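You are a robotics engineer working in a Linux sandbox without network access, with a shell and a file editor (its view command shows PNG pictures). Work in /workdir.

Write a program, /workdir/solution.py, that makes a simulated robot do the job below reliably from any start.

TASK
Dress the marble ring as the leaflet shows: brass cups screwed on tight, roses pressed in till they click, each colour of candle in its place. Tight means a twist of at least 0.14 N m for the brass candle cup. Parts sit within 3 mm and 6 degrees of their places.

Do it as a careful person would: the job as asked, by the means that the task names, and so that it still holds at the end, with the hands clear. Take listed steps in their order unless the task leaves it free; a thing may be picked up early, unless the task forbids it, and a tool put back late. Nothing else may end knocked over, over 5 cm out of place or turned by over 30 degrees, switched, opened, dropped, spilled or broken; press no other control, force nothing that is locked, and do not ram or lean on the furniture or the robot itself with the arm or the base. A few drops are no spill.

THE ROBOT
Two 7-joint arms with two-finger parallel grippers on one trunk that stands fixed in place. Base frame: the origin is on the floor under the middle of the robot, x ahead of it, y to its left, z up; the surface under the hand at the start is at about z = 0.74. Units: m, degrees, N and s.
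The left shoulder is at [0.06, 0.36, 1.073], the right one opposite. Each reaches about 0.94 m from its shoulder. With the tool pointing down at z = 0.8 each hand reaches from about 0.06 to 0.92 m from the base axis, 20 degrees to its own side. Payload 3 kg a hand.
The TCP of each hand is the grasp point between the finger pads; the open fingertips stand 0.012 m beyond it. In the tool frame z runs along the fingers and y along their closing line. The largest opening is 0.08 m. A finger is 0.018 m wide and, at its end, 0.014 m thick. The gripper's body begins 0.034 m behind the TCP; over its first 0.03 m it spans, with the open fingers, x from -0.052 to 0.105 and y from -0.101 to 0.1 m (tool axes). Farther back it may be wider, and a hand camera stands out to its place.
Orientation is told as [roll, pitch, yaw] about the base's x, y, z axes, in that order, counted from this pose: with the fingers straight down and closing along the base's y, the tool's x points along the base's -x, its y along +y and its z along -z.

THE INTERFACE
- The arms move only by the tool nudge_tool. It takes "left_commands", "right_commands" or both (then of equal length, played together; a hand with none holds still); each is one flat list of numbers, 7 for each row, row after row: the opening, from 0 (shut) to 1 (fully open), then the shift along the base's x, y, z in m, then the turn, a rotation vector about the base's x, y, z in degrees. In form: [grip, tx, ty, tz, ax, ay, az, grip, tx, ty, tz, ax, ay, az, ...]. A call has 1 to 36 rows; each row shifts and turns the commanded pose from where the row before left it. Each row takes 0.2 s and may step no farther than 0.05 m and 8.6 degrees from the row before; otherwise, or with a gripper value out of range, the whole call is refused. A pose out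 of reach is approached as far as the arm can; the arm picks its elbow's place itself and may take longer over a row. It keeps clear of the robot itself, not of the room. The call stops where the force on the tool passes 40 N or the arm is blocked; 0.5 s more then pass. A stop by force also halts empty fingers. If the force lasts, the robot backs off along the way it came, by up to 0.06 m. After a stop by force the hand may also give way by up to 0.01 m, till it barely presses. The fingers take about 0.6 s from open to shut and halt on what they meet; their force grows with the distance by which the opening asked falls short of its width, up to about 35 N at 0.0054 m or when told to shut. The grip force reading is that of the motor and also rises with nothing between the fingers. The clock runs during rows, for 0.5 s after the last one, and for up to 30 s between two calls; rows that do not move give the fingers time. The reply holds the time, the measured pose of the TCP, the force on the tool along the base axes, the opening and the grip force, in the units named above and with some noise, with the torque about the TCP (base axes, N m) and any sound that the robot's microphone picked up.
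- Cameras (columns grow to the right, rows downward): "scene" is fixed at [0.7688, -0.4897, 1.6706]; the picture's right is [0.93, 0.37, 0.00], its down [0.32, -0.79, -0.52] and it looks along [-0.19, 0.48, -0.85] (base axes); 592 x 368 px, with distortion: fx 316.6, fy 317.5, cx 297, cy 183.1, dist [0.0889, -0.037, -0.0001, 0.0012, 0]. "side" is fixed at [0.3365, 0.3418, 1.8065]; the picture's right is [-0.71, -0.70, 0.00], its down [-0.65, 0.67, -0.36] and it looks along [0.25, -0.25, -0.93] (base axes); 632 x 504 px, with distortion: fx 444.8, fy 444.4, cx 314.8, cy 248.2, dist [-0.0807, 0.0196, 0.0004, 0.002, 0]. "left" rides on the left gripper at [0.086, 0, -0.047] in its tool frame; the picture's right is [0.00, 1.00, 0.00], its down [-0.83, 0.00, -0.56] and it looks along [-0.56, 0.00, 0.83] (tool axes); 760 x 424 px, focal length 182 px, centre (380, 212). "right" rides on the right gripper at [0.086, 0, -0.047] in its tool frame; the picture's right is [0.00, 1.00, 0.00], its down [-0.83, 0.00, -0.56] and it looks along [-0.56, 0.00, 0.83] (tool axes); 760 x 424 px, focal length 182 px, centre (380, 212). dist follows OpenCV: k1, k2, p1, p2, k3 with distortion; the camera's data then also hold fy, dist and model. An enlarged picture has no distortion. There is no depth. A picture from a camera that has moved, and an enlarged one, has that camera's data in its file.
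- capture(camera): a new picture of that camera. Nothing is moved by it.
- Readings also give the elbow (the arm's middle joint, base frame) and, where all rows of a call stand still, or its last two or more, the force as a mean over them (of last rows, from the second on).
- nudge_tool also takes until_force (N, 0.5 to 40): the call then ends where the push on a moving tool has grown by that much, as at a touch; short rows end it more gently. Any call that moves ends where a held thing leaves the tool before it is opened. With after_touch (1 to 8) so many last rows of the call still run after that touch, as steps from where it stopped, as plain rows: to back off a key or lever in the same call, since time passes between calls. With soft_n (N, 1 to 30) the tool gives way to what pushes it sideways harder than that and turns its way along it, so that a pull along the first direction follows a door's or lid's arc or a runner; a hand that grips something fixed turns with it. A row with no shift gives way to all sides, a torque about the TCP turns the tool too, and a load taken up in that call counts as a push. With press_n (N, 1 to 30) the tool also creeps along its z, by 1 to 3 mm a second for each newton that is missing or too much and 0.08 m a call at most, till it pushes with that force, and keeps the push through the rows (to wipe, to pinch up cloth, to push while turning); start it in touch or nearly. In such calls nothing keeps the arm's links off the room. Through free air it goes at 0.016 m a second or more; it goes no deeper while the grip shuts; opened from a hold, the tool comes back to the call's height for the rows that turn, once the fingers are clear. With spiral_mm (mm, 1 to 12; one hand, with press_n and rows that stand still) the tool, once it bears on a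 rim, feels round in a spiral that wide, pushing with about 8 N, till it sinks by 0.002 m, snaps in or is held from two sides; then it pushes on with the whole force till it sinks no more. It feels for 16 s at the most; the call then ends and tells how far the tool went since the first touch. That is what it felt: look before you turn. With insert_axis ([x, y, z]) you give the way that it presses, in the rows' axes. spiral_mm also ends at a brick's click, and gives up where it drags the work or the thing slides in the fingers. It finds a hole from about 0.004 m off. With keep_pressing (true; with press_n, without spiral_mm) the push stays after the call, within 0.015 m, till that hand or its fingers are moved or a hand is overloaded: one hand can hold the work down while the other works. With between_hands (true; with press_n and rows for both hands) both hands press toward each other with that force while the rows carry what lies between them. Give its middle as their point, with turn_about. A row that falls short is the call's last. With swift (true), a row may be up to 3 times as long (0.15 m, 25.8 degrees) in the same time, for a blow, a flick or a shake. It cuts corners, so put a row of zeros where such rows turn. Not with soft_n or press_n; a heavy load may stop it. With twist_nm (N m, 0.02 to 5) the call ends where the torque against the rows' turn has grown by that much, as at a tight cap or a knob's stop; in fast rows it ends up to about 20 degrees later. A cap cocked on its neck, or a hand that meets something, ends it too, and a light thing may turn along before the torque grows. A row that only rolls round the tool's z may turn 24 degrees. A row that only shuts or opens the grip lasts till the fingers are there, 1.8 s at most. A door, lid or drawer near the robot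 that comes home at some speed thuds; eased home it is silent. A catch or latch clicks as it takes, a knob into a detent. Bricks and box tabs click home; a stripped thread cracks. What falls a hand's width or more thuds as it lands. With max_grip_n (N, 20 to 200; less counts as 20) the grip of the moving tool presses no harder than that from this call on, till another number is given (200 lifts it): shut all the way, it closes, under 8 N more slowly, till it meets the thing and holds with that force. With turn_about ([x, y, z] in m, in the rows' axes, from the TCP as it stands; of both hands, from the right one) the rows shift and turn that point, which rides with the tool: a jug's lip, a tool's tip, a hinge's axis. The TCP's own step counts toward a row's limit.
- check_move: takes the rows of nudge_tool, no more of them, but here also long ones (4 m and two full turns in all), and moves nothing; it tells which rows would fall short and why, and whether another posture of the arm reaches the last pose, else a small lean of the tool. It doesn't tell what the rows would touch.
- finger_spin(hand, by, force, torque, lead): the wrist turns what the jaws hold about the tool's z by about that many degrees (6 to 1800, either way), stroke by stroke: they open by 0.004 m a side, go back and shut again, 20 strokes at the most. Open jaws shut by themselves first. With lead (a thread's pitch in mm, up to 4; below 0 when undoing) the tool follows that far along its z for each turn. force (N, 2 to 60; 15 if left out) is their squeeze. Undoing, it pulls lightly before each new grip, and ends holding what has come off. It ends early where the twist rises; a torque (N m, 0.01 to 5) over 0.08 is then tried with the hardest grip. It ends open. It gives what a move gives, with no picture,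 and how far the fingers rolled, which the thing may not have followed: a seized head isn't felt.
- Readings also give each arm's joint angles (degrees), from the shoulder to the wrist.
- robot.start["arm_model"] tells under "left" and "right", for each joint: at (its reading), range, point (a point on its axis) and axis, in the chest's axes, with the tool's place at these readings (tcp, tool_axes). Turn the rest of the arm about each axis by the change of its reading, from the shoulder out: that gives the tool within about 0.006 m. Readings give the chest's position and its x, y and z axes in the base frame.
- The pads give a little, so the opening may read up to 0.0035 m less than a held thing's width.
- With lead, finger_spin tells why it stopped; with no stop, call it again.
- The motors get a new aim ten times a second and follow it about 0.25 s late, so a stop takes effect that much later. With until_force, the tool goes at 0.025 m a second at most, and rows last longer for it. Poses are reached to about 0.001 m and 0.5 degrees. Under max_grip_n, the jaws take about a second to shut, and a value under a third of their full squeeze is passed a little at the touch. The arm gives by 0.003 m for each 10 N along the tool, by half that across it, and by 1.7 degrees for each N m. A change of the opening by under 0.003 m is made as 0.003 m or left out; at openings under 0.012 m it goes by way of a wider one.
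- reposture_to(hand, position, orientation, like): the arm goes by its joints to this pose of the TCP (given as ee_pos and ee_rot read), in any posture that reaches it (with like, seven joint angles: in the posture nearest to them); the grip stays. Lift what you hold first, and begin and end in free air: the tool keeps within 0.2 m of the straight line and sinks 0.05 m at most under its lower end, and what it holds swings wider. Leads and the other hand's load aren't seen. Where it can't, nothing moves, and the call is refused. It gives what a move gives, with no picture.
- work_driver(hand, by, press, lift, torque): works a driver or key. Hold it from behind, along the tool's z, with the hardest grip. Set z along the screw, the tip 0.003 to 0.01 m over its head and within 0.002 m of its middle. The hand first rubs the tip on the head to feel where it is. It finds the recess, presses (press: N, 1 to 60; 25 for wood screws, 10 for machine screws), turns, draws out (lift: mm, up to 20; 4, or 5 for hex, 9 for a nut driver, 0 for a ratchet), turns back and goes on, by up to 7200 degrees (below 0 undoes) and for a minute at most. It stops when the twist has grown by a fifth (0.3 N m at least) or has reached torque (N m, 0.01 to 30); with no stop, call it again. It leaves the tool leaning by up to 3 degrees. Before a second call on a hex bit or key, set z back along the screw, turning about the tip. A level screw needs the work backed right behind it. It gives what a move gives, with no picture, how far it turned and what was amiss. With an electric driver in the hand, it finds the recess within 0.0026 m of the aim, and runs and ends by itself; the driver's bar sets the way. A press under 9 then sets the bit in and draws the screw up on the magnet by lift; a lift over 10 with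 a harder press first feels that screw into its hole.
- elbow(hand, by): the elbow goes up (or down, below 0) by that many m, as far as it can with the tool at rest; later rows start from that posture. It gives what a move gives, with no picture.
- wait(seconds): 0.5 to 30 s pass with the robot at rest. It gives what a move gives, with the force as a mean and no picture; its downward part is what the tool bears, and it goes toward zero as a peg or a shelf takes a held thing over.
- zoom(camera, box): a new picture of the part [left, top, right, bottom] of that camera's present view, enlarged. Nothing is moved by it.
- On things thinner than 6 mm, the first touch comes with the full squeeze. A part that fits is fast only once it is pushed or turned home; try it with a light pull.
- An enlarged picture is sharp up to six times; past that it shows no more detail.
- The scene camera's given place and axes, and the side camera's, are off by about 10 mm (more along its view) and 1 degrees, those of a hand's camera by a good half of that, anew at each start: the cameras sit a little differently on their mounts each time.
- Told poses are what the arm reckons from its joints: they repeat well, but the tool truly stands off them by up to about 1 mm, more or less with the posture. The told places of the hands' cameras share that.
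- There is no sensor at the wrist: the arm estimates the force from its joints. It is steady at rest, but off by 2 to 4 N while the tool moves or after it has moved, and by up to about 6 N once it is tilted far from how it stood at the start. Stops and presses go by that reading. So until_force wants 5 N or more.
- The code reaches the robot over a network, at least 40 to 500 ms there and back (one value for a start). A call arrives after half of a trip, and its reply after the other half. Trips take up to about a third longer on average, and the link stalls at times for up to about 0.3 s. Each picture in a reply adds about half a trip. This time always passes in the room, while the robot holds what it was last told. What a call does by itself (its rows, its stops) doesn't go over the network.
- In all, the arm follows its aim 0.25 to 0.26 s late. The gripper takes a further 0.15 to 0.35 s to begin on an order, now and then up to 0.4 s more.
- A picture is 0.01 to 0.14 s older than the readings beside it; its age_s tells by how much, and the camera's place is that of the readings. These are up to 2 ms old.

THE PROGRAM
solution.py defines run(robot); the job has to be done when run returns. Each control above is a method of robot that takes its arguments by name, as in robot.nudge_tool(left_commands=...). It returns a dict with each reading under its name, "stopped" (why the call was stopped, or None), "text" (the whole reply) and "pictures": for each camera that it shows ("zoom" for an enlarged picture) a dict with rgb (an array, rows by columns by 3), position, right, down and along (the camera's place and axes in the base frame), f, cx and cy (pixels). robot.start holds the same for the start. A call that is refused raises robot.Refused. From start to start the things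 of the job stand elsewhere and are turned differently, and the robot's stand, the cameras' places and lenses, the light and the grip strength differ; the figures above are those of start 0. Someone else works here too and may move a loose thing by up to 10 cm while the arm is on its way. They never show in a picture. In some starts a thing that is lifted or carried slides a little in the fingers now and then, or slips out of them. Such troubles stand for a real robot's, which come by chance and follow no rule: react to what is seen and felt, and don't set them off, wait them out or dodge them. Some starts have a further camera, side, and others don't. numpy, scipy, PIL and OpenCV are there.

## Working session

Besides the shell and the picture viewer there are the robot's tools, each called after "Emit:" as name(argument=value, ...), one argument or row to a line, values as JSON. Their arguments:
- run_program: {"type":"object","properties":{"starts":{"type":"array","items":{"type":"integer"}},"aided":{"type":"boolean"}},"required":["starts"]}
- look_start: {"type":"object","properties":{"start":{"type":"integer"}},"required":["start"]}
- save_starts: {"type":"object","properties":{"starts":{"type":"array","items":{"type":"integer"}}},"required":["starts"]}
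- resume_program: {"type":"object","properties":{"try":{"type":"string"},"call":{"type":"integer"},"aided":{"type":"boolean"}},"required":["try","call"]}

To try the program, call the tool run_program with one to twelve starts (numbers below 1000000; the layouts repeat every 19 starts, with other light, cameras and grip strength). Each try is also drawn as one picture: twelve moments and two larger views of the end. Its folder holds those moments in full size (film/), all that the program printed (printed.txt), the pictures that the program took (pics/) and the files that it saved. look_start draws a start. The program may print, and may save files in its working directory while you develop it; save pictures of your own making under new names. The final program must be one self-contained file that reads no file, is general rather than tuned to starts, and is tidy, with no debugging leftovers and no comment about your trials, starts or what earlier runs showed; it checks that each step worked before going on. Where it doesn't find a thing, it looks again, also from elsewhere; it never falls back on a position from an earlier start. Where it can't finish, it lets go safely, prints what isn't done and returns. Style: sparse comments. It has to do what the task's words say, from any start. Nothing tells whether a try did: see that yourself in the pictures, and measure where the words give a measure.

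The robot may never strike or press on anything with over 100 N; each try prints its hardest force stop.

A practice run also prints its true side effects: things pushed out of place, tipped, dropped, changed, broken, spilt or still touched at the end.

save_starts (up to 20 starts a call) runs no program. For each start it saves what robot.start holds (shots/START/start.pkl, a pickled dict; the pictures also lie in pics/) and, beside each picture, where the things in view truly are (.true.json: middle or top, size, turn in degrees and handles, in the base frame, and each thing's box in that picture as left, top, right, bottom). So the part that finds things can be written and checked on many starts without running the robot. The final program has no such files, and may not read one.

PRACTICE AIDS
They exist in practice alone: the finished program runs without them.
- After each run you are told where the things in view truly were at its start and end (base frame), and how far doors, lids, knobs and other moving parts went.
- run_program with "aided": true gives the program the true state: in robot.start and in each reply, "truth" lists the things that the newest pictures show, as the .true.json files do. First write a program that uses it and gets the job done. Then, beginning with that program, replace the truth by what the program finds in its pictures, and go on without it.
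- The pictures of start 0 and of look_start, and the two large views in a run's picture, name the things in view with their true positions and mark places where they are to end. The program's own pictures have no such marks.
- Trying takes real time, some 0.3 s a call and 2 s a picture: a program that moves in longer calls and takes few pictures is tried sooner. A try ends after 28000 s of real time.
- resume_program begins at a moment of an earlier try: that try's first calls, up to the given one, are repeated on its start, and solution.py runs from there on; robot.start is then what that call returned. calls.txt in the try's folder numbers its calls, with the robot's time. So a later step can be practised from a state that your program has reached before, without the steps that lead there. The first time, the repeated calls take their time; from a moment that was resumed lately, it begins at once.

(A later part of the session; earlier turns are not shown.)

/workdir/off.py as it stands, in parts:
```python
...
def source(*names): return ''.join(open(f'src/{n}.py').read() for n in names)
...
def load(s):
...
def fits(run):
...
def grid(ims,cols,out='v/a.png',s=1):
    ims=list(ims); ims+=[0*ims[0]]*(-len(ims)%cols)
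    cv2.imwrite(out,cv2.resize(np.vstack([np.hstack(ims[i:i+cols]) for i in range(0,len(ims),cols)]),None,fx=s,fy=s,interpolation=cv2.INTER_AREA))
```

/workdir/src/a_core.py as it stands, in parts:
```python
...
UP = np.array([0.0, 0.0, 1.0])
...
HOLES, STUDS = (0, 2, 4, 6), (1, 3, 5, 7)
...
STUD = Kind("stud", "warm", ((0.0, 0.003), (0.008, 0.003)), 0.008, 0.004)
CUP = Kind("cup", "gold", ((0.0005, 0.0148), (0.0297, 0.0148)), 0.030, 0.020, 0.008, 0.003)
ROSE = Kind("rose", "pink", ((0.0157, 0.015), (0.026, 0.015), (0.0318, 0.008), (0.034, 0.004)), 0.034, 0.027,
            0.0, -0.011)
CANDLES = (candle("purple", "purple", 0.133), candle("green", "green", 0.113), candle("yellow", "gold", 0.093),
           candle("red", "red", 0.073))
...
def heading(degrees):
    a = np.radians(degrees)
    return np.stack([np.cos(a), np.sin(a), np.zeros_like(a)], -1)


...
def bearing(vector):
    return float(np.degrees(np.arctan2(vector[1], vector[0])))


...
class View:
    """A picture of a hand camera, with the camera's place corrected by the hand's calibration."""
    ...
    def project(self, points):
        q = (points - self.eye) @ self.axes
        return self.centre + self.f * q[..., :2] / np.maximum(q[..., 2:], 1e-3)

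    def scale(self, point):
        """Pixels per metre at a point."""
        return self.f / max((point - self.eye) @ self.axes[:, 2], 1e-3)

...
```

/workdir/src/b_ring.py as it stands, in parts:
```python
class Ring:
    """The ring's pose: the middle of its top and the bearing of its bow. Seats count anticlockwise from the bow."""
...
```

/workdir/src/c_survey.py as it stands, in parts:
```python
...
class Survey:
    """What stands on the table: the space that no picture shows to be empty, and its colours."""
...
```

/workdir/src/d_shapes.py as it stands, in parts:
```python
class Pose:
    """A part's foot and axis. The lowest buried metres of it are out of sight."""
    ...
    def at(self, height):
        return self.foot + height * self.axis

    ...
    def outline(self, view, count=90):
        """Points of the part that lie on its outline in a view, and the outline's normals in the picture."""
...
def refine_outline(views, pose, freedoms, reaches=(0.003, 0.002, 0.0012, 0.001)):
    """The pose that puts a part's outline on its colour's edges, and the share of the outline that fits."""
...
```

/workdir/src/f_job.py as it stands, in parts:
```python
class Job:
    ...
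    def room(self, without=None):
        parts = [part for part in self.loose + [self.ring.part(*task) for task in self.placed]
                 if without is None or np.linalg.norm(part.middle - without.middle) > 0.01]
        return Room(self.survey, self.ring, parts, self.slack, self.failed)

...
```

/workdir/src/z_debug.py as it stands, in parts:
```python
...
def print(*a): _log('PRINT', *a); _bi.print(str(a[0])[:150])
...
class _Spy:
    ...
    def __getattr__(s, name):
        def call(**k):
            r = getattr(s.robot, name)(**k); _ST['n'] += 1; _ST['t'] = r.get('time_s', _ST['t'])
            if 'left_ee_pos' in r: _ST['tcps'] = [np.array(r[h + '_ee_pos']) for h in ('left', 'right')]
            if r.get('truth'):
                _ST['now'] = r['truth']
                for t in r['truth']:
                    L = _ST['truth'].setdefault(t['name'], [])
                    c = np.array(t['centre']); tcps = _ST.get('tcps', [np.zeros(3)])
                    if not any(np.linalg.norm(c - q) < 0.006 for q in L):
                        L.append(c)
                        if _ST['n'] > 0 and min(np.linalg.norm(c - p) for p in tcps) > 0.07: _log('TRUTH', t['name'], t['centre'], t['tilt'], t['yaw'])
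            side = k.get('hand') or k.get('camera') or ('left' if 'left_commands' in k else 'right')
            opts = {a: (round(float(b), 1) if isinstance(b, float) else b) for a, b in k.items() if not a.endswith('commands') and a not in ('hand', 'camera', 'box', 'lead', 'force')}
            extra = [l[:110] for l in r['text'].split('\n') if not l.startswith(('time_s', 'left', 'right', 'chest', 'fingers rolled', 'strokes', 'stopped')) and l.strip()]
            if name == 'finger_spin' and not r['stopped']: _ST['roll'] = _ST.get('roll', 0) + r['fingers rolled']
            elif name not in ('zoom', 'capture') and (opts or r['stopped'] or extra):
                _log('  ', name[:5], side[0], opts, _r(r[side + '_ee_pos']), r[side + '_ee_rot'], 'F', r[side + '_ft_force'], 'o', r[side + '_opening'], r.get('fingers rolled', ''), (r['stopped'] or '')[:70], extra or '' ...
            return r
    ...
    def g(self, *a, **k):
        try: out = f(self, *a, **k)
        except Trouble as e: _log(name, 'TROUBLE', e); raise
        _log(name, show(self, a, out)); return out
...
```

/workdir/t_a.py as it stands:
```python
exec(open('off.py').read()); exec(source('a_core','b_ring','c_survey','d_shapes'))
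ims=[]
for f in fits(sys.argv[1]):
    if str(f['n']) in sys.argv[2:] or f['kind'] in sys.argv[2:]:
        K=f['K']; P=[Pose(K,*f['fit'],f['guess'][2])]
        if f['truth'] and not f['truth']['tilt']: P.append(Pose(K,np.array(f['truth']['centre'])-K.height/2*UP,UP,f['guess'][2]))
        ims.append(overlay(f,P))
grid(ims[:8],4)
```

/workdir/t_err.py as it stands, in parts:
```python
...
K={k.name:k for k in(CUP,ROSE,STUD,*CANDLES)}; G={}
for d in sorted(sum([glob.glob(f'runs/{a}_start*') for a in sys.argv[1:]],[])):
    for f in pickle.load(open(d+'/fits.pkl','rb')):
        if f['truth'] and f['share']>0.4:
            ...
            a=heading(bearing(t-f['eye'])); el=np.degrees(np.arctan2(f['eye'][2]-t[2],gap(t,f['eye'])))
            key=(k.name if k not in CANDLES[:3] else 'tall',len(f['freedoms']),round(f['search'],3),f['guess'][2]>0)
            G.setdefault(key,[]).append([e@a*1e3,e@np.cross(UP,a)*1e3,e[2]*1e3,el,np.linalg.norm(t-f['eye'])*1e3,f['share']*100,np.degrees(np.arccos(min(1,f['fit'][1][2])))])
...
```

```bash
cd /workdir && sed -i "s/'strokes', 'stopped'))/'strokes', 'stopped', 'stops so far'))/" src/z_debug.py && cat > lg.py <<'EOF'
import sys,re
d,a,b=sys.argv[1],int(sys.argv[2]),int(sys.argv[3])
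for l in open(f'runs/{d}/o.txt'):
    try: n=int(l.split()[0])
    except: print(l.rstrip()[:200]); continue
    if a<=n<=b and ' {} ' not in l and "{'until_force': 8}" not in l.split('stopped')[0]*('stopped' not in l):
        print(re.sub(r"\s+"," ",re.sub(r"stopped in row (\d+) \(\w+ hand\): ",r"STOP\1 ",l.replace("'spiral_mm': 4, 'insert_axis': [0.0, 0.0, -1.0]","spiral").replace("the force on the tool ","")))[:int(sys.argv[4]) if len(sys.argv)>4 else 165])
EOF
grep -m1 -B1 "passed its" runs/018_start12/o.txt | cut -c1-200; echo; python lg.py 018_start17 310 324; echo; python lg.py 018_start18 421 434; python t_a.py runs/018_start18 423 513 544; cp v/a.png v/b.png
cat > t_any.py <<'EOF'
exec(open('off.py').read()); exec(source('a_core','b_ring','c_survey','d_shapes'))
KK={k.name:k for k in(CUP,ROSE,STUD,*CANDLES)}
def views_of(f):
    out=[]
    for p,e,a,w in f['views']:
        v=View(p,np.zeros(6),w); v.eye,v.axes=e,a; out.append(v)
    return out
def anys(*runs):
    for d in sorted(sum([glob.glob(f'runs/{a}') for a in runs],[])):
        for f in pickle.load(open(d+'/any.pkl','rb')):
            f['V']=views_of(f); f['K']=KK[f['kind']]; f['d']=d[5:]; yield f
def crop(v,p,half=0.03,size=200):
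    c=v.project(p.middle); r=half*v.scale(p.middle); s=size/2/r
    M=np.array([[-s,0,size/2+s*c[0]],[0,-s,size/2+s*c[1]]]); im=cv2.warpAffine(v.rgb[...,::-1].copy(),M,(size,size))
    for u in np.vstack([v.project(p.outline(v,30)[0]),v.project(p.foot)]): cv2.circle(im,tuple(np.round(M@[*u,1]).astype(int).tolist()),1,(0,255,0),-1)
    return im
if __name__=='__main__' and len(sys.argv)>1:
    grid([crop(v,Pose(f['K'],*f['fit']),f['K'].height*0.85) for f in anys(*sys.argv[2:]) if sys.argv[1] in f['kind'] for v in f['V']],6)
EOF
python t_any.py rose '018_start1[678]'
```

```text
374  932    nudge r {'until_force': 5} [555.4, -64.4, 799.4] [0.2, -0.1, -4.0] F [2.5, -0.2, 1.3] o 0.0  stopped in row 12 (right hand): the force on the tool changed by as mu 
375  933    nudge r {'press_n': 20} [555.6, -64.0, 798.1] [0.2, -0.1, -4.0] F [0.2, 0.1, 2.7] o 0.0  stopped in row 3 (right hand): the force on the tool passed its limit  ['heard: snap', 'stops so fa

310 909 hover left c0.3 [608.0, 40.0, 780.0] yaw -85 lean -0 span 0 
311 909 aim (0, [0.2, -0.0, 0.0]) 
312 909 fit rose held q 0.93 moved [0.4, -5.6, -1.2] tilt 5.1 ('err', [-0.1, -2.4, -2.1], 1) 
316 915 nudge l {'until_force': 6} [608.6, 43.0, 787.4] [0.3, 0.0, -85.2] F [0.1, -0.8, -0.7] o 0.0289 STOP7 changed by as much 
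318 918 insert 0 
320 923 hover left c0.1 [608.0, 40.0, 798.0] yaw -0 lean 0 span 0 
321 923 fit rose q 1.00 moved [1.0, -0.3, 0.0] tilt 0.0 ('err', [0.4, 0.1, -1.2], 0) 
323 926 nudge l {'until_force': 5} [609.7, 40.0, 813.6] [-0.1, -0.2, -0.1] F [1.3, -1.7, 1.3] o 0.0 STOP4 changed by as much 
324 927 press TROUBLE the rose did not click 
324 927 PRINT Setback: the rose did not click. 

421 1066 hover left c0.0 [581.0, 17.0, 780.0] yaw -3 lean 0 span 0 
422 1066 aim (6, [0.0, -0.5, 0.0]) 
423 1066 fit rose held q 0.86 moved [6.7, -0.4, -1.1] tilt 7.6 ('err', [2.4, 0.9, -2.3], 1) 
425 1070 nudge l {'until_force': 6} [578.5, 16.5, 791.5] [0.0, 7.7, -3.4] F [-1.0, 0.7, -0.7] o 0.0292 STOP7 changed by as much 
426 1087 nudge l {'press_n': 8, spiral} [579.5, 11.6, 785.1] [0.2, 7.4, -3.3] F [4.7, 3.0, 5.5] o 0.0292 ['the left tool went since the first touch: [0.0009, -0.0049
428 1090 insert 6 
429 1092 hover left c0.0 [581.0, 17.0, 798.0] yaw 2 lean 0 span 0 
430 1092 fit rose q 0.57 moved [4.2, -8.0, 0.0] tilt 0.0 ('err', [4.6, -0.4, -6.8], 50) 
433 1097 nudge l {'until_force': 5} [585.9, 8.3, 805.9] [-0.2, -0.2, 1.5] F [-0.6, 0.1, -0.5] o 0.0 STOP9 changed by as much 
434 1098 press TROUBLE the rose did not click 
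434 1098 PRINT Setback: the rose did not click. 
```

View /workdir/v/a.png

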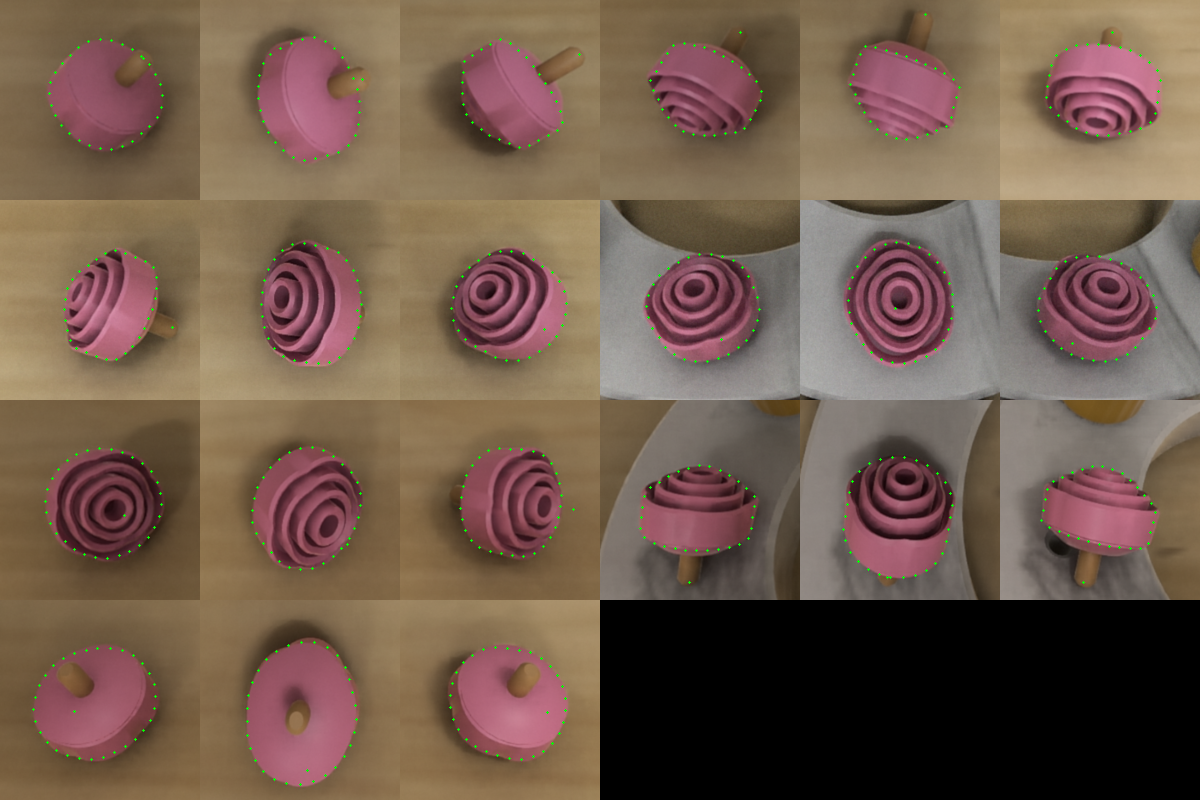

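View /workdir/v/b.png

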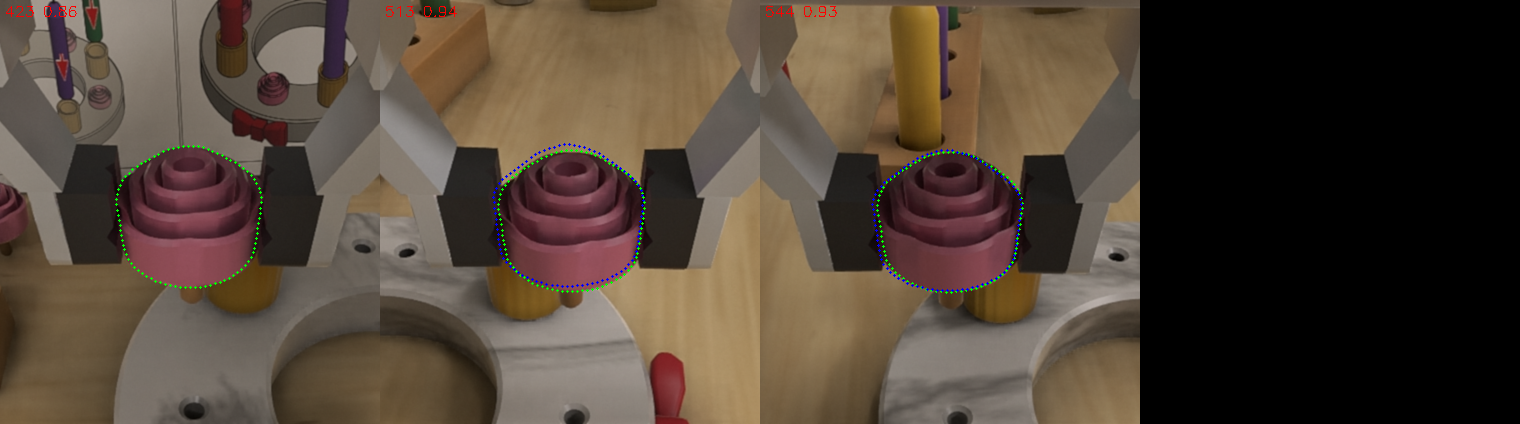

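```bash
cd /workdir && cat > t_slide.py <<'EOF'
exec(open('off.py').read()); exec(source('a_core','b_ring','c_survey','d_shapes'))
K={k.name:k for k in(CUP,ROSE,STUD,*CANDLES)}
for d in sorted(sum([glob.glob(f'runs/{a}_start*') for a in sys.argv[1:]],[])):
    o=[]; seen=set()
    for f in pickle.load(open(d+'/fits.pkl','rb')):
        if len(f['freedoms'])==5 and f['truth'] and f['n'] not in seen:
            seen.add(f['n'])
            k=K[f['kind']]; g=Pose(k,*f['guess']); e=np.array(f['truth']['centre'])-g.at(k.height/2)
            x=f['freedoms'][0][:3]/np.linalg.norm(f['freedoms'][0][:3]); y=f['freedoms'][2][:3]/0.0003
            o.append('%s%+.0f%+.0f%+.0f/%d'%(k.name[:2],e@x*1000,e@y*1000,e[2]*1000,f['truth']['tilt']))
    print(d[5:].replace('start',''),*o)
EOF
python t_slide.py 016 018; python t_err.py 018; grep -h "calibrate" runs/018_start1[278]/o.txt | cut -c1-140
```

```text
016_0 cu+1-0-0/0 cu+1-0+1/0 cu+2-1+1/1 cu+2-0-0/1 ro+2-0+1/0 ro+1+0-1/1 ro+1+1-1/0 ro+2+0+0/0 pu-2-1-0/0 gr-2-0+1/0 ye-2-0+0/0 re+3+0-1/0
016_10 cu+2-0-1/0 cu+2-0-1/0 cu+2-0-1/0 cu+2+0-0/0 ro+2+1-2/0 ro+3+0+1/0 ro-0-0+1/1 ro+1-1-2/0 pu-1+0-0/0 gr+1-0+1/1 ye-1-1-1/0 re+2-0+0/0 re+2+0+0/1
016_2 cu+2-1+1/0 cu+1+0+0/0 cu+2-0+1/0
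016_3 cu+1+1+1/1 cu+3+0-0/0 cu-1+0-1/1 cu+2+1+0/0 ro-0+1-2/0 ro-1+0-1/0 ro-0+0-1/1 ro-0+0+0/0 pu-0+1-1/1 gr-1+0-0/1 ye-0+0+0/1 re+2+1+1/0
016_4 cu+1+0-0/0 cu+2-0+0/1 cu+2-0-0/1
016_5 cu+1+0+0/0 cu+0+1+0/0 cu+1+0-1/1 cu+1+1-1/0 ro+1-0-1/0 ro+2+1-0/0 ro+2-0+0/0 ro+0+0-0/1 pu-2+0+0/0 gr-1-0+0/1 ye-3+0-0/0 re+2-0-0/0
016_6 cu+3+1+0/0 cu+0+0-0/0 cu+2+1-0/0 cu+1+0+0/0 ro+3-1-1/1 ro+2+1+0/1 ro+1+0-0/1 ro+3-0+1/0 pu-1-1-1/0 gr-2-1+0/1 ye-1-0-1/0 re+1-1-1/0
016_7 cu+2+0-0/0 cu+2-1+1/1 cu+2-0+0/0 cu+1+1+1/0 ro+2-1+0/0 ro+0+1-0/0 ro+1-1-0/1 ro+0-0+1/1 pu-3-1-0/1 gr-0-1+0/1 ye-2-1-0/0 re+1-1-0/0
016_8 cu+1+1+0/0 cu+1-0+0/0 cu+1+1+1/0 cu+0-0-1/1 ro+2-0+0/0 ro+2+0+1/0 ro+1+0-0/0 ro+2+0+1/0 pu-1+1+0/0 gr-2+0+0/0 ye-2-0+1/0 re+1+1+1/1
016_9 cu+2+0-1/1 cu+1+0+0/0 cu+1+1+0/0 cu+2+0+1/0 ro+2-0-1/0 ro+2+1-0/1 ro+1+1+0/0 ro+2-0+0/1 pu-1+0-0/1 gr-0+0+0/0 ye+1+0+0/0 re+1+0+1/0
018_11 cu+1+1-0/0 cu+1-1-0/0 cu+1+0-0/0 cu+1-0-0/0 ro+0-1+1/1 ro+1-0+0/0 ro+1+0+1/0 ro+1-0+1/0 gr+2+0+1/0 re-0+0-0/0 pu+0+0+0/0 ye+2+0+1/1
018_12 cu+2+0+1/0 cu+0-0+0/1 cu+1+1+2/0 cu-0-0+0/0 ro+1+0+1/0 ro+0-0+1/0 ro+1-0+0/1 ro-0+0+1/1 gr+3-0+1/1 pu+0+1+1/1 ye+3+1+1/1 re+1+0+1/1
018_13 cu+0-0+0/0 cu+1+1-0/0 cu+0-0-0/0 cu-0-0+0/1 ro-0+1+0/0 ro+0-1-0/0 ro+1+0-0/0 ro-0+0+1/1 re+0+0-0/0 gr+1-0+0/0 pu+2+0-0/0 ye+2-0-0/0
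018_14 cu+0-0-0/0 cu+1-0-0/0 cu+1+1+0/0 cu+1-1-1/0 ro+1+0+0/1 ro+0+0-0/1 ro+1-0-0/0 ro+1+0+0/0 gr+2+0+0/1 pu+1-0-0/0 ye+2-0-0/0 re-0-0-0/1
018_15 cu+1+0+1/0 cu+2-0-0/0 cu+1-0+0/0 cu-0+0-0/0 ro+1+0-0/0 ro+0+0-0/1 ro+1+0+1/1 ro+1-0+0/0 gr-1+0+0/0 pu+0+0+0/0 ye+1+0+0/0 re+2-0-1/1
018_16 cu+0-0-0/0 cu-0-0-1/0 cu+1-1-1/0 cu+0-0-1/0 ro+1+0-1/0 ro+1-0+0/0 ro+1-0-1/0 ro-0+1+2/3 ro-5+0+1/11 gr-2-1+0/0 pu-1-1-0/1 re-1+0-1/1 ye+2+0-1/0
018_17 cu+0+0+0/0 cu+1+1+0/0 cu+1+1+1/0 cu+1-1+0/0 ro+2+0+0/0 ro+2+0+1/1 ro+1+0+1/0 ro+1+0+1/1 ro+1-0+1/0 gr-1+0+0/0 pu-1-0-0/1 re+0-1+0/0 ye+2+0-0/1
018_18 cu+1+0+0/0 cu-0-0-0/0 cu+1-1+0/0 cu+1-0+1/1 ro+2-1+1/1 ro+0+0+2/1 ro+1+0+0/0 ro+1+1+0/0
018_2 cu-0-1+0/0 cu-0-0-0/0 cu-0-0+0/0 cu-0-0-1/1 ro-1-1+1/1 ro-0-0+0/0 ro+0+1+0/3 ro-1-1+0/0 re-1-0-0/0 gr+2-0+0/0 pu+2-1-0/0 ye+0+0-0/0
('cup', 2, 0.005, False) 145 [-5.000e-01  1.000e-01 -0.000e+00  3.710e+01  1.073e+02  9.540e+01
  0.000e+00] [0.6 0.6 0.3] qmin 59.0
('cup', 2, 0.01, False) 106 [ -0.2   0.   -0.   61.  175.1  91.8   0. ] [0.6 0.6 0.3] qmin 72.0
('cup', 2, 0.015, False) 164 [-1.000e-01  1.000e-01  1.000e-01  6.880e+01  3.304e+02  7.450e+01
  0.000e+00] [0.6 0.7 0.2] qmin 61.0
('cup', 5, 0.01, False) 36 [ 1.2 -0.1 -1.4 30.5 98.7 90.2  1.7] [0.9 0.6 0.6] qmin 78.0
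('red candle', 2, 0.004, True) 18 [-7.000e-01  2.000e-01 -5.000e-01  6.580e+01  2.966e+02  9.690e+01
  0.000e+00] [0.4 0.3 0.2] qmin 94.0
('red candle', 2, 0.005, False) 16 [-1.000e+00  1.000e-01  5.000e-01  4.460e+01  1.211e+02  7.700e+01
  0.000e+00] [1.1 0.6 0.2] qmin 61.0
('red candle', 2, 0.01, False) 8 [-1.300e+00  1.000e-01  5.000e-01  6.170e+01  1.743e+02  7.640e+01
  0.000e+00] [0.8 0.5 0.2] qmin 67.0
('red candle', 5, 0.01, False) 8 [  1.5   0.2  -2.1  37.4 104.4  95.4   1.1] [1.4 0.7 0.7] qmin 92.0
('rose', 2, 0.005, False) 80 [ -0.4  -0.    0.   40.7 109.3  95.8  11.5] [1.5 0.5 0.9] qmin 60.0
('rose', 2, 0.008, False) 37 [  0.7   0.   -1.2  53.6 141.1  93.6   0. ] [0.9 0.6 1. ] qmin 57.0
('rose', 2, 0.01, False) 42 [ -0.4   0.    0.   60.8 169.2  95.7  10.9] [1.4 0.5 0.9] qmin 74.0
('rose', 5, 0.01, False) 38 [  1.5   0.   -0.9  34.6 101.   89.9   3.5] [1.2 0.6 0.7] qmin 77.0
('tall', 2, 0.004, True) 62 [-1.800e+00  2.000e-01 -5.000e-01  5.280e+01  3.177e+02  9.660e+01
  0.000e+00] [0.9 0.5 0.2] qmin 87.0
('tall', 2, 0.005, True) 48 [ -1.4   0.    0.5  46.8 133.   81.7   0. ] [1.2 0.6 0.2] qmin 63.0
('tall', 2, 0.01, True) 24 [ -1.6   0.    0.5  62.2 186.7  85.9   0. ] [0.9 0.5 0.2] qmin 71.0
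('tall', 5, 0.01, False) 24 [  0.7  -0.   -1.8  40.1 115.6  93.5   0.8] [0.7 0.4 0.7] qmin 86.0
 15   18 calibrate ('left', [3.6, 4.6, 15.0, 0.8, 16.3, 2.0], [640.6, -60.3, 764.0], np.float64(-180.0))
 29   41 calibrate ('right', [-7.6, 4.4, 4.8, -4.1, -8.2, 6.5], [639.3, -60.9, 764.0], np.float64(-180.0))
 15   22 calibrate ('left', [-4.4, 0.8, 9.9, -7.7, 4.2, 5.4], [689.5, 40.2, 764.0], np.float64(-180.0))
 29   49 calibrate ('right', [-3.1, -5.7, 5.3, 9.9, -3.7, -4.1], [690.1, 40.4, 764.0], np.float64(180.0))
 15   18 calibrate ('left', [-1.9, -1.1, -7.3, -6.5, 3.9, -13.0], [589.2, -59.9, 764.0], np.float64(-180.0))
 29   41 calibrate ('right', [1.6, -2.3, 8.7, 3.3, 9.7, 0.7], [590.4, -60.5, 764.0], np.float64(-180.0))
```

```bash
cd /workdir && python lg.py 018_start18 240 247; python lg.py 018_start18 313 326; cat > t_map.py <<'EOF'
exec(open("off.py").read()); exec(source("a_core","b_ring","c_survey","d_shapes","e_room","f_job"))
KK={k.name:k for k in(CUP,ROSE,STUD,*CANDLES)}
class R: pass
def job(d,k=0):
    f=pickle.load(open(f'runs/{d}/sur.pkl','rb'))[k]; V=[]
    for p,e,a,w in f['views']:
        v=View(p,np.zeros(6),w); v.eye,v.axes=e,a; V.append(v)
    r=R(); r.start=pickle.load(open('shots/%d/start.pkl'%(int(d.split('start')[1])%19),'rb'))
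    j=Job(r); j.ring=Ring(*f['ring']); j.survey=Survey(V,j.ring,[Pose(KK[n],p,UP,b) for n,p,b in f['placed']]); j.loose=list(j.survey.parts); j.stages.append(list(zip(CANDLES,STUDS))); j.V=V; return j
def draw(j,out='v/h.png'):
    H=j.room().height; im=cv2.applyColorMap(np.uint8(np.clip(H/0.15,0,1)*255),cv2.COLORMAP_TURBO)[::-1,::-1][:190,40:360]
    im=cv2.resize(im,None,fx=2,fy=2,interpolation=cv2.INTER_NEAREST); cv2.imwrite(out,im); return im
if __name__=='__main__' and len(sys.argv)>1:
    j=job(sys.argv[1],int(sys.argv[2])); im=draw(j)
    v=j.V[int(sys.argv[3])].rgb[::-1,::-1,::-1]; cv2.imwrite('v/h.png',np.hstack([im,cv2.resize(v,(682,380))]))
EOF
python t_map.py 018_start18 0 2; python t_a.py runs/018_start18 243 244 245 246 247
```

```text
242 658 hover left c6.9 [809.0, 228.0, 760.0] yaw -45 lean -15 span 0 
243 658 fit cup q 0.94 moved [-1.0, 0.9, 0.0] tilt 0.0 ('err', [-2.2, 0.7, 0.2], 0) 
245 661 fit cup q 0.90 moved [0.4, 0.3, 0.0] tilt 0.0 ('err', [-1.8, 1.0, 0.2], 0) 
247 664 fit cup q 0.38 moved [1.0, -1.3, 0.0] tilt 0.0 ('err', [-0.8, -0.3, 0.2], 0) 
247 664 pick TROUBLE the cup is not where it was 
247 664 PRINT Setback: the cup is not where it was. 
315 793 hover left c9.0 [809.0, 228.0, 759.0] yaw -50 lean -15 span 0 
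316 793 fit cup q 0.98 moved [-0.1, -0.1, 0.0] tilt 0.0 ('err', [-0.8, -0.2, -1.1], 0) 
318 796 fit cup q 1.00 moved [-0.2, 0.2, 0.0] tilt 0.0 ('err', [-1.0, -0.0, -1.1], 0) 
320 798 fit cup q 0.63 moved [0.1, 0.1, 0.0] tilt 0.0 ('err', [-0.9, 0.1, -1.1], 0) 
322 801 pick ([4.7, 0.0, 19.6], 0.0296) 
325 808 hover left c2.2 [643.0, -116.0, 787.0] yaw -44 lean -15 span 0 
326 808 fit stud q 0.90 moved [-3.0, 2.9, 0.0] tilt 0.0 
326 808 aim (3, [-3.0, 2.9, 0.0]) 
```

View /workdir/v/h.png

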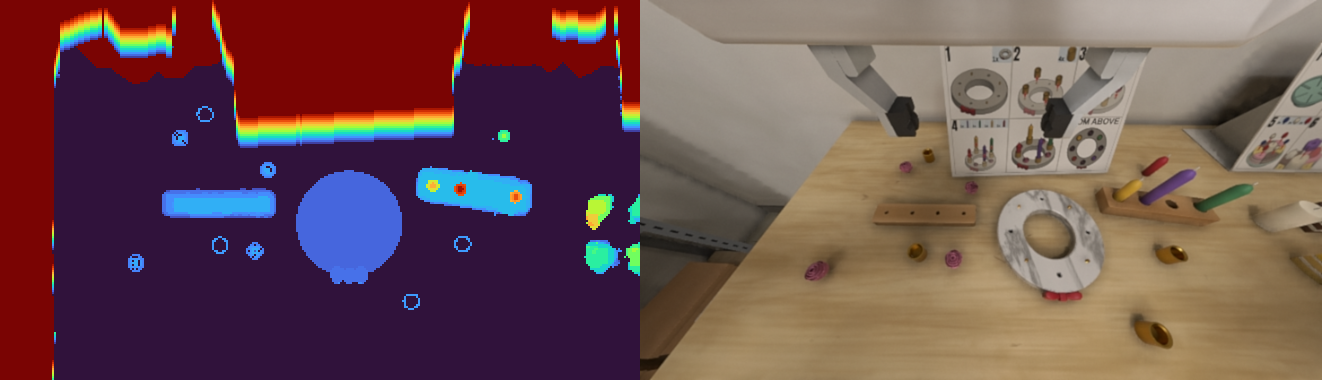

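View /workdir/v/a.png

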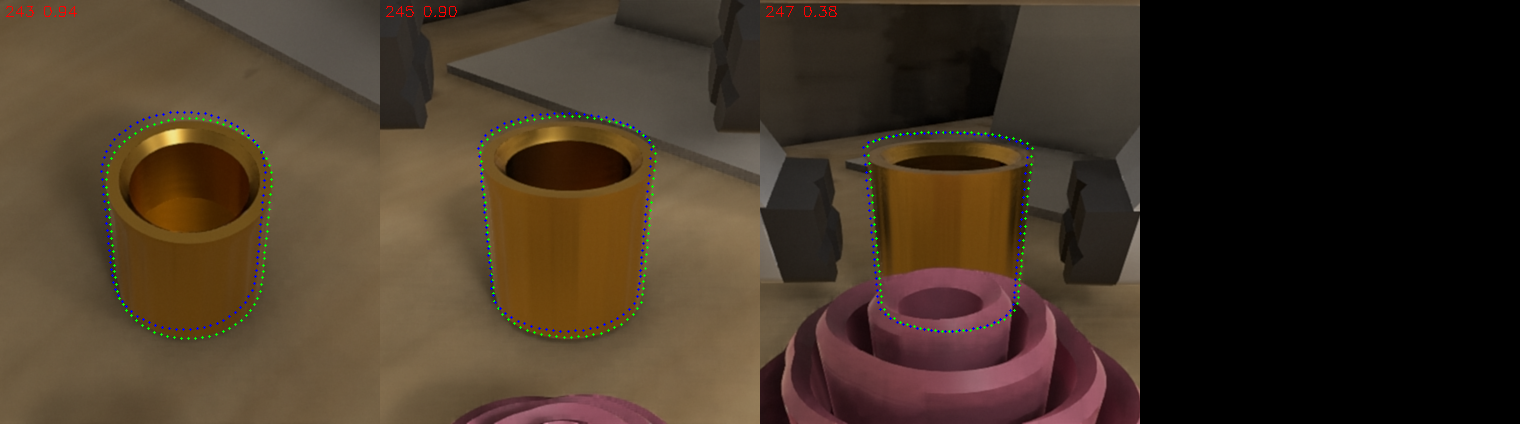

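```bash
cd /workdir && python lg.py 018_start16 462 530 130 | grep -v "fit rose q"; cat > t_prof.py <<'EOF'
exec(open('off.py').read()); exec(source('a_core','b_ring','c_survey','d_shapes'))
F=[f for d in ('11','12','13','15','17') for f in fits('runs/018_start'+d) if f['truth'] and f['truth']['tilt']<2 and f['share']>0.45]
def trial(name,sel,make):
    G={}
    for f in F:
        if not sel(f['K']): continue
        K=make(f['K']); v=f['view']; t=np.array(f['truth']['centre'])+(0.0005*UP if 'candle' in K.name else 0); held=len(f['freedoms'])==5
        g=Pose(K,*f['fit'],f['guess'][2]) if not held else Pose(K,*f['guess'])
        p,q=refine_outline([v],g,f['freedoms'][:4]); a=heading(bearing(t-f['eye'])); e=p.at(K.height/2)-t
        G.setdefault('held' if held else f['search'],[]).append([e@a*1e3,e[2]*1e3,p.tilt,q*100])
    print(name,*['| %s %s±%.1f'%(k,np.mean(x,0).round(1).tolist(),np.std(x,0)[0]) for k,x in G.items()])
for d1,d2,d3,r in ((0.019,0.013,0.008,0.0104),(0.020,0.014,0.009,0.0104),(0.020,0.014,0.009,0.0102),(0.021,0.015,0.010,0.0102)):
    trial((d1,d2,d3,r),lambda k:k in CANDLES,lambda k:k._replace(profile=((0.0008,r-0.0001),(k.height-d1,r),(k.height-d2,0.0077),(k.height-d3,0.0028))))
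for pr in (((0.0157,0.015),(0.026,0.015),(0.0318,0.008),(0.034,0.004)),((0.012,0.004),(0.0157,0.015),(0.026,0.015),(0.0318,0.008),(0.034,0.004)),((0.012,0.004),(0.0157,0.0148),(0.0255,0.0148),(0.0313,0.008),(0.0335,0.004))):
    trial(pr[:2],lambda k:k is ROSE,lambda k:k._replace(profile=pr))
EOF
time python t_prof.py
```

```text
464 1281 hover left c6.5 [641.0, 188.0, 756.0] yaw -82 lean -15 span 0 
473 1293 pick ([-20.7, 0.0, -7.9], 0.029) 
475 1299 hover left c5.3 [436.0, 0.0, 760.0] yaw -19 lean 53 span 0 
476 1303 nudge l {'until_force': 5} [435.5, 0.2, 761.8] [0.3, 52.6, -18.5] F [-1.9, -2.5, 4.1] o 0.029 STOP14 changed by as muc 
478 1306 set_down ([431.0, 2.0, 758.0], 72) 
484 1314 NOTE any rose q 0.99 guess [431.0, 2.0, 758.0] tilt 72 fit tilt 89 to 160 ('err', [-1.1, 0.7, -1.1], 90) 
484 1314 plan ('right c0.4 [427.0, 3.0, 754.0] yaw 160 lean 0 span 0', 'rose', None) 
487 1326 hover right c0.4 [427.0, 3.0, 754.0] yaw 160 lean 0 span 0 
494 1337 pick ([27.1, 0.0, 0.6], 0.029) 
496 1341 hover right c2.7 [436.0, 0.0, 757.0] yaw 89 lean -25 span 0 
497 1345 nudge r {'until_force': 5} [436.0, -0.4, 758.1] [-0.6, -25.2, 89.0] F [-1.8, -1.1, 2.0] o 0.029 STOP15 changed by as mu 
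499 1348 set_down ([436.0, -2.0, 757.0], 64) 
505 1357 NOTE any rose q 0.99 guess [436.0, -2.0, 757.0] tilt 64 fit tilt 48 to 88 ('err', [0.1, 1.2, -0.8], 50) 
505 1357 plan ('right c3.2 [437.0, -7.0, 758.0] yaw 88 lean 30 span 0', 'rose', 4) 
506 1364 hover right c3.2 [437.0, -7.0, 758.0] yaw 88 lean 30 span 0 
515 1376 pick ([8.8, 0.0, 26.2], 0.0293) 
517 1382 hover right c2.7 [761.0, -8.0, 780.0] yaw 87 lean -19 span 0 
518 1382 aim (4, [0.4, 0.5, 0.0]) 
519 1382 fit rose held q 0.77 moved [0.2, 6.9, 1.0] tilt 8.7 ('err', [0.6, 4.7, -1.1], 3) 
522 1386 hover right c2.7 [761.0, -8.0, 780.0] yaw 82 lean -10 span 0 
523 1386 aim (4, [0.5, -0.2, 0.0]) 
524 1386 fit rose held q 0.83 moved [-0.1, -1.2, 0.2] tilt 0.5 ('err', [0.7, 3.7, -1.1], 11) 
526 1391 nudge r {'until_force': 6} [761.6, -9.0, 789.7] [-0.1, -9.9, 82.0] F [-1.8, -2.7, -0.9] o 0.0293 STOP7 changed by as muc 
527 1400 nudge r {'press_n': 8, spiral} [761.4, -6.0, 778.5] [-0.6, -10.7, 82.0] F [-0.4, -2.3, 2.7] o 0.029 STOP5 it sank and bea
529 1403 insert 4 
530 1406 hover right c1.9 [761.0, -8.0, 798.0] yaw 2 lean 0 span 0 
(0.019, 0.013, 0.008, 0.0104) | 0.01 [-1.9, -0.1, 0.0, 82.3]±0.5 | 0.005 [-1.9, -0.1, 0.0, 79.9]±0.8 | held [-0.2, -1.9, 0.7, 89.4]±0.9 | 0.004 [-1.6, -1.1, 0.0, 96.4]±1.0
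(0.02, 0.014, 0.009, 0.0104) | 0.01 [-1.2, -0.1, 0.0, 86.7]±0.6 | 0.005 [-1.6, -0.1, 0.0, 90.3]±0.8 | held [-0.3, -1.1, 0.6, 91.3]±0.7 | 0.004 [-1.0, -1.1, 0.0, 95.3]±1.1
(0.02, 0.014, 0.009, 0.0102) | 0.01 [-1.2, -0.1, 0.0, 87.1]±0.7 | 0.005 [-1.9, -0.1, 0.0, 91.7]±0.8 | held [-1.3, -0.7, 0.7, 91.4]±0.8 | 0.004 [-1.2, -1.1, 0.0, 95.2]±1.2
(0.021, 0.015, 0.01, 0.0102) | 0.01 [-0.7, -0.1, 0.0, 89.0]±0.8 | 0.005 [-1.3, -0.1, 0.0, 94.1]±0.8 | held [-1.5, 0.1, 0.7, 92.9]±0.8 | 0.004 [-0.7, -1.1, 0.0, 93.2]±1.3
((0.0157, 0.015), (0.026, 0.015)) | 0.01 [-0.2, -0.1, 0.0, 96.0]±0.6 | 0.005 [-0.3, -0.1, 0.0, 97.5]±0.7 | held [1.1, -1.0, 2.8, 89.5]±0.8 | 0.008 [0.4, -1.1, 0.0, 94.4]±0.7
((0.012, 0.004), (0.0157, 0.015)) | 0.01 [-0.2, -0.1, 0.0, 96.2]±0.6 | 0.005 [-0.3, -0.1, 0.0, 97.8]±0.7 | held [1.1, -1.0, 2.8, 89.8]±0.8 | 0.008 [0.4, -1.1, 0.0, 94.7]±0.7
((0.012, 0.004), (0.0157, 0.0148)) | 0.01 [-0.2, -0.1, 0.0, 87.0]±0.6 | 0.005 [-0.3, -0.1, 0.0, 91.4]±0.7 | held [-0.0, 0.0, 3.8, 91.0]±0.9 | 0.008 [0.2, -1.1, 0.0, 76.9]±0.6
real	0m24.377s
user	0m20.575s
sys	0m2.722s
```

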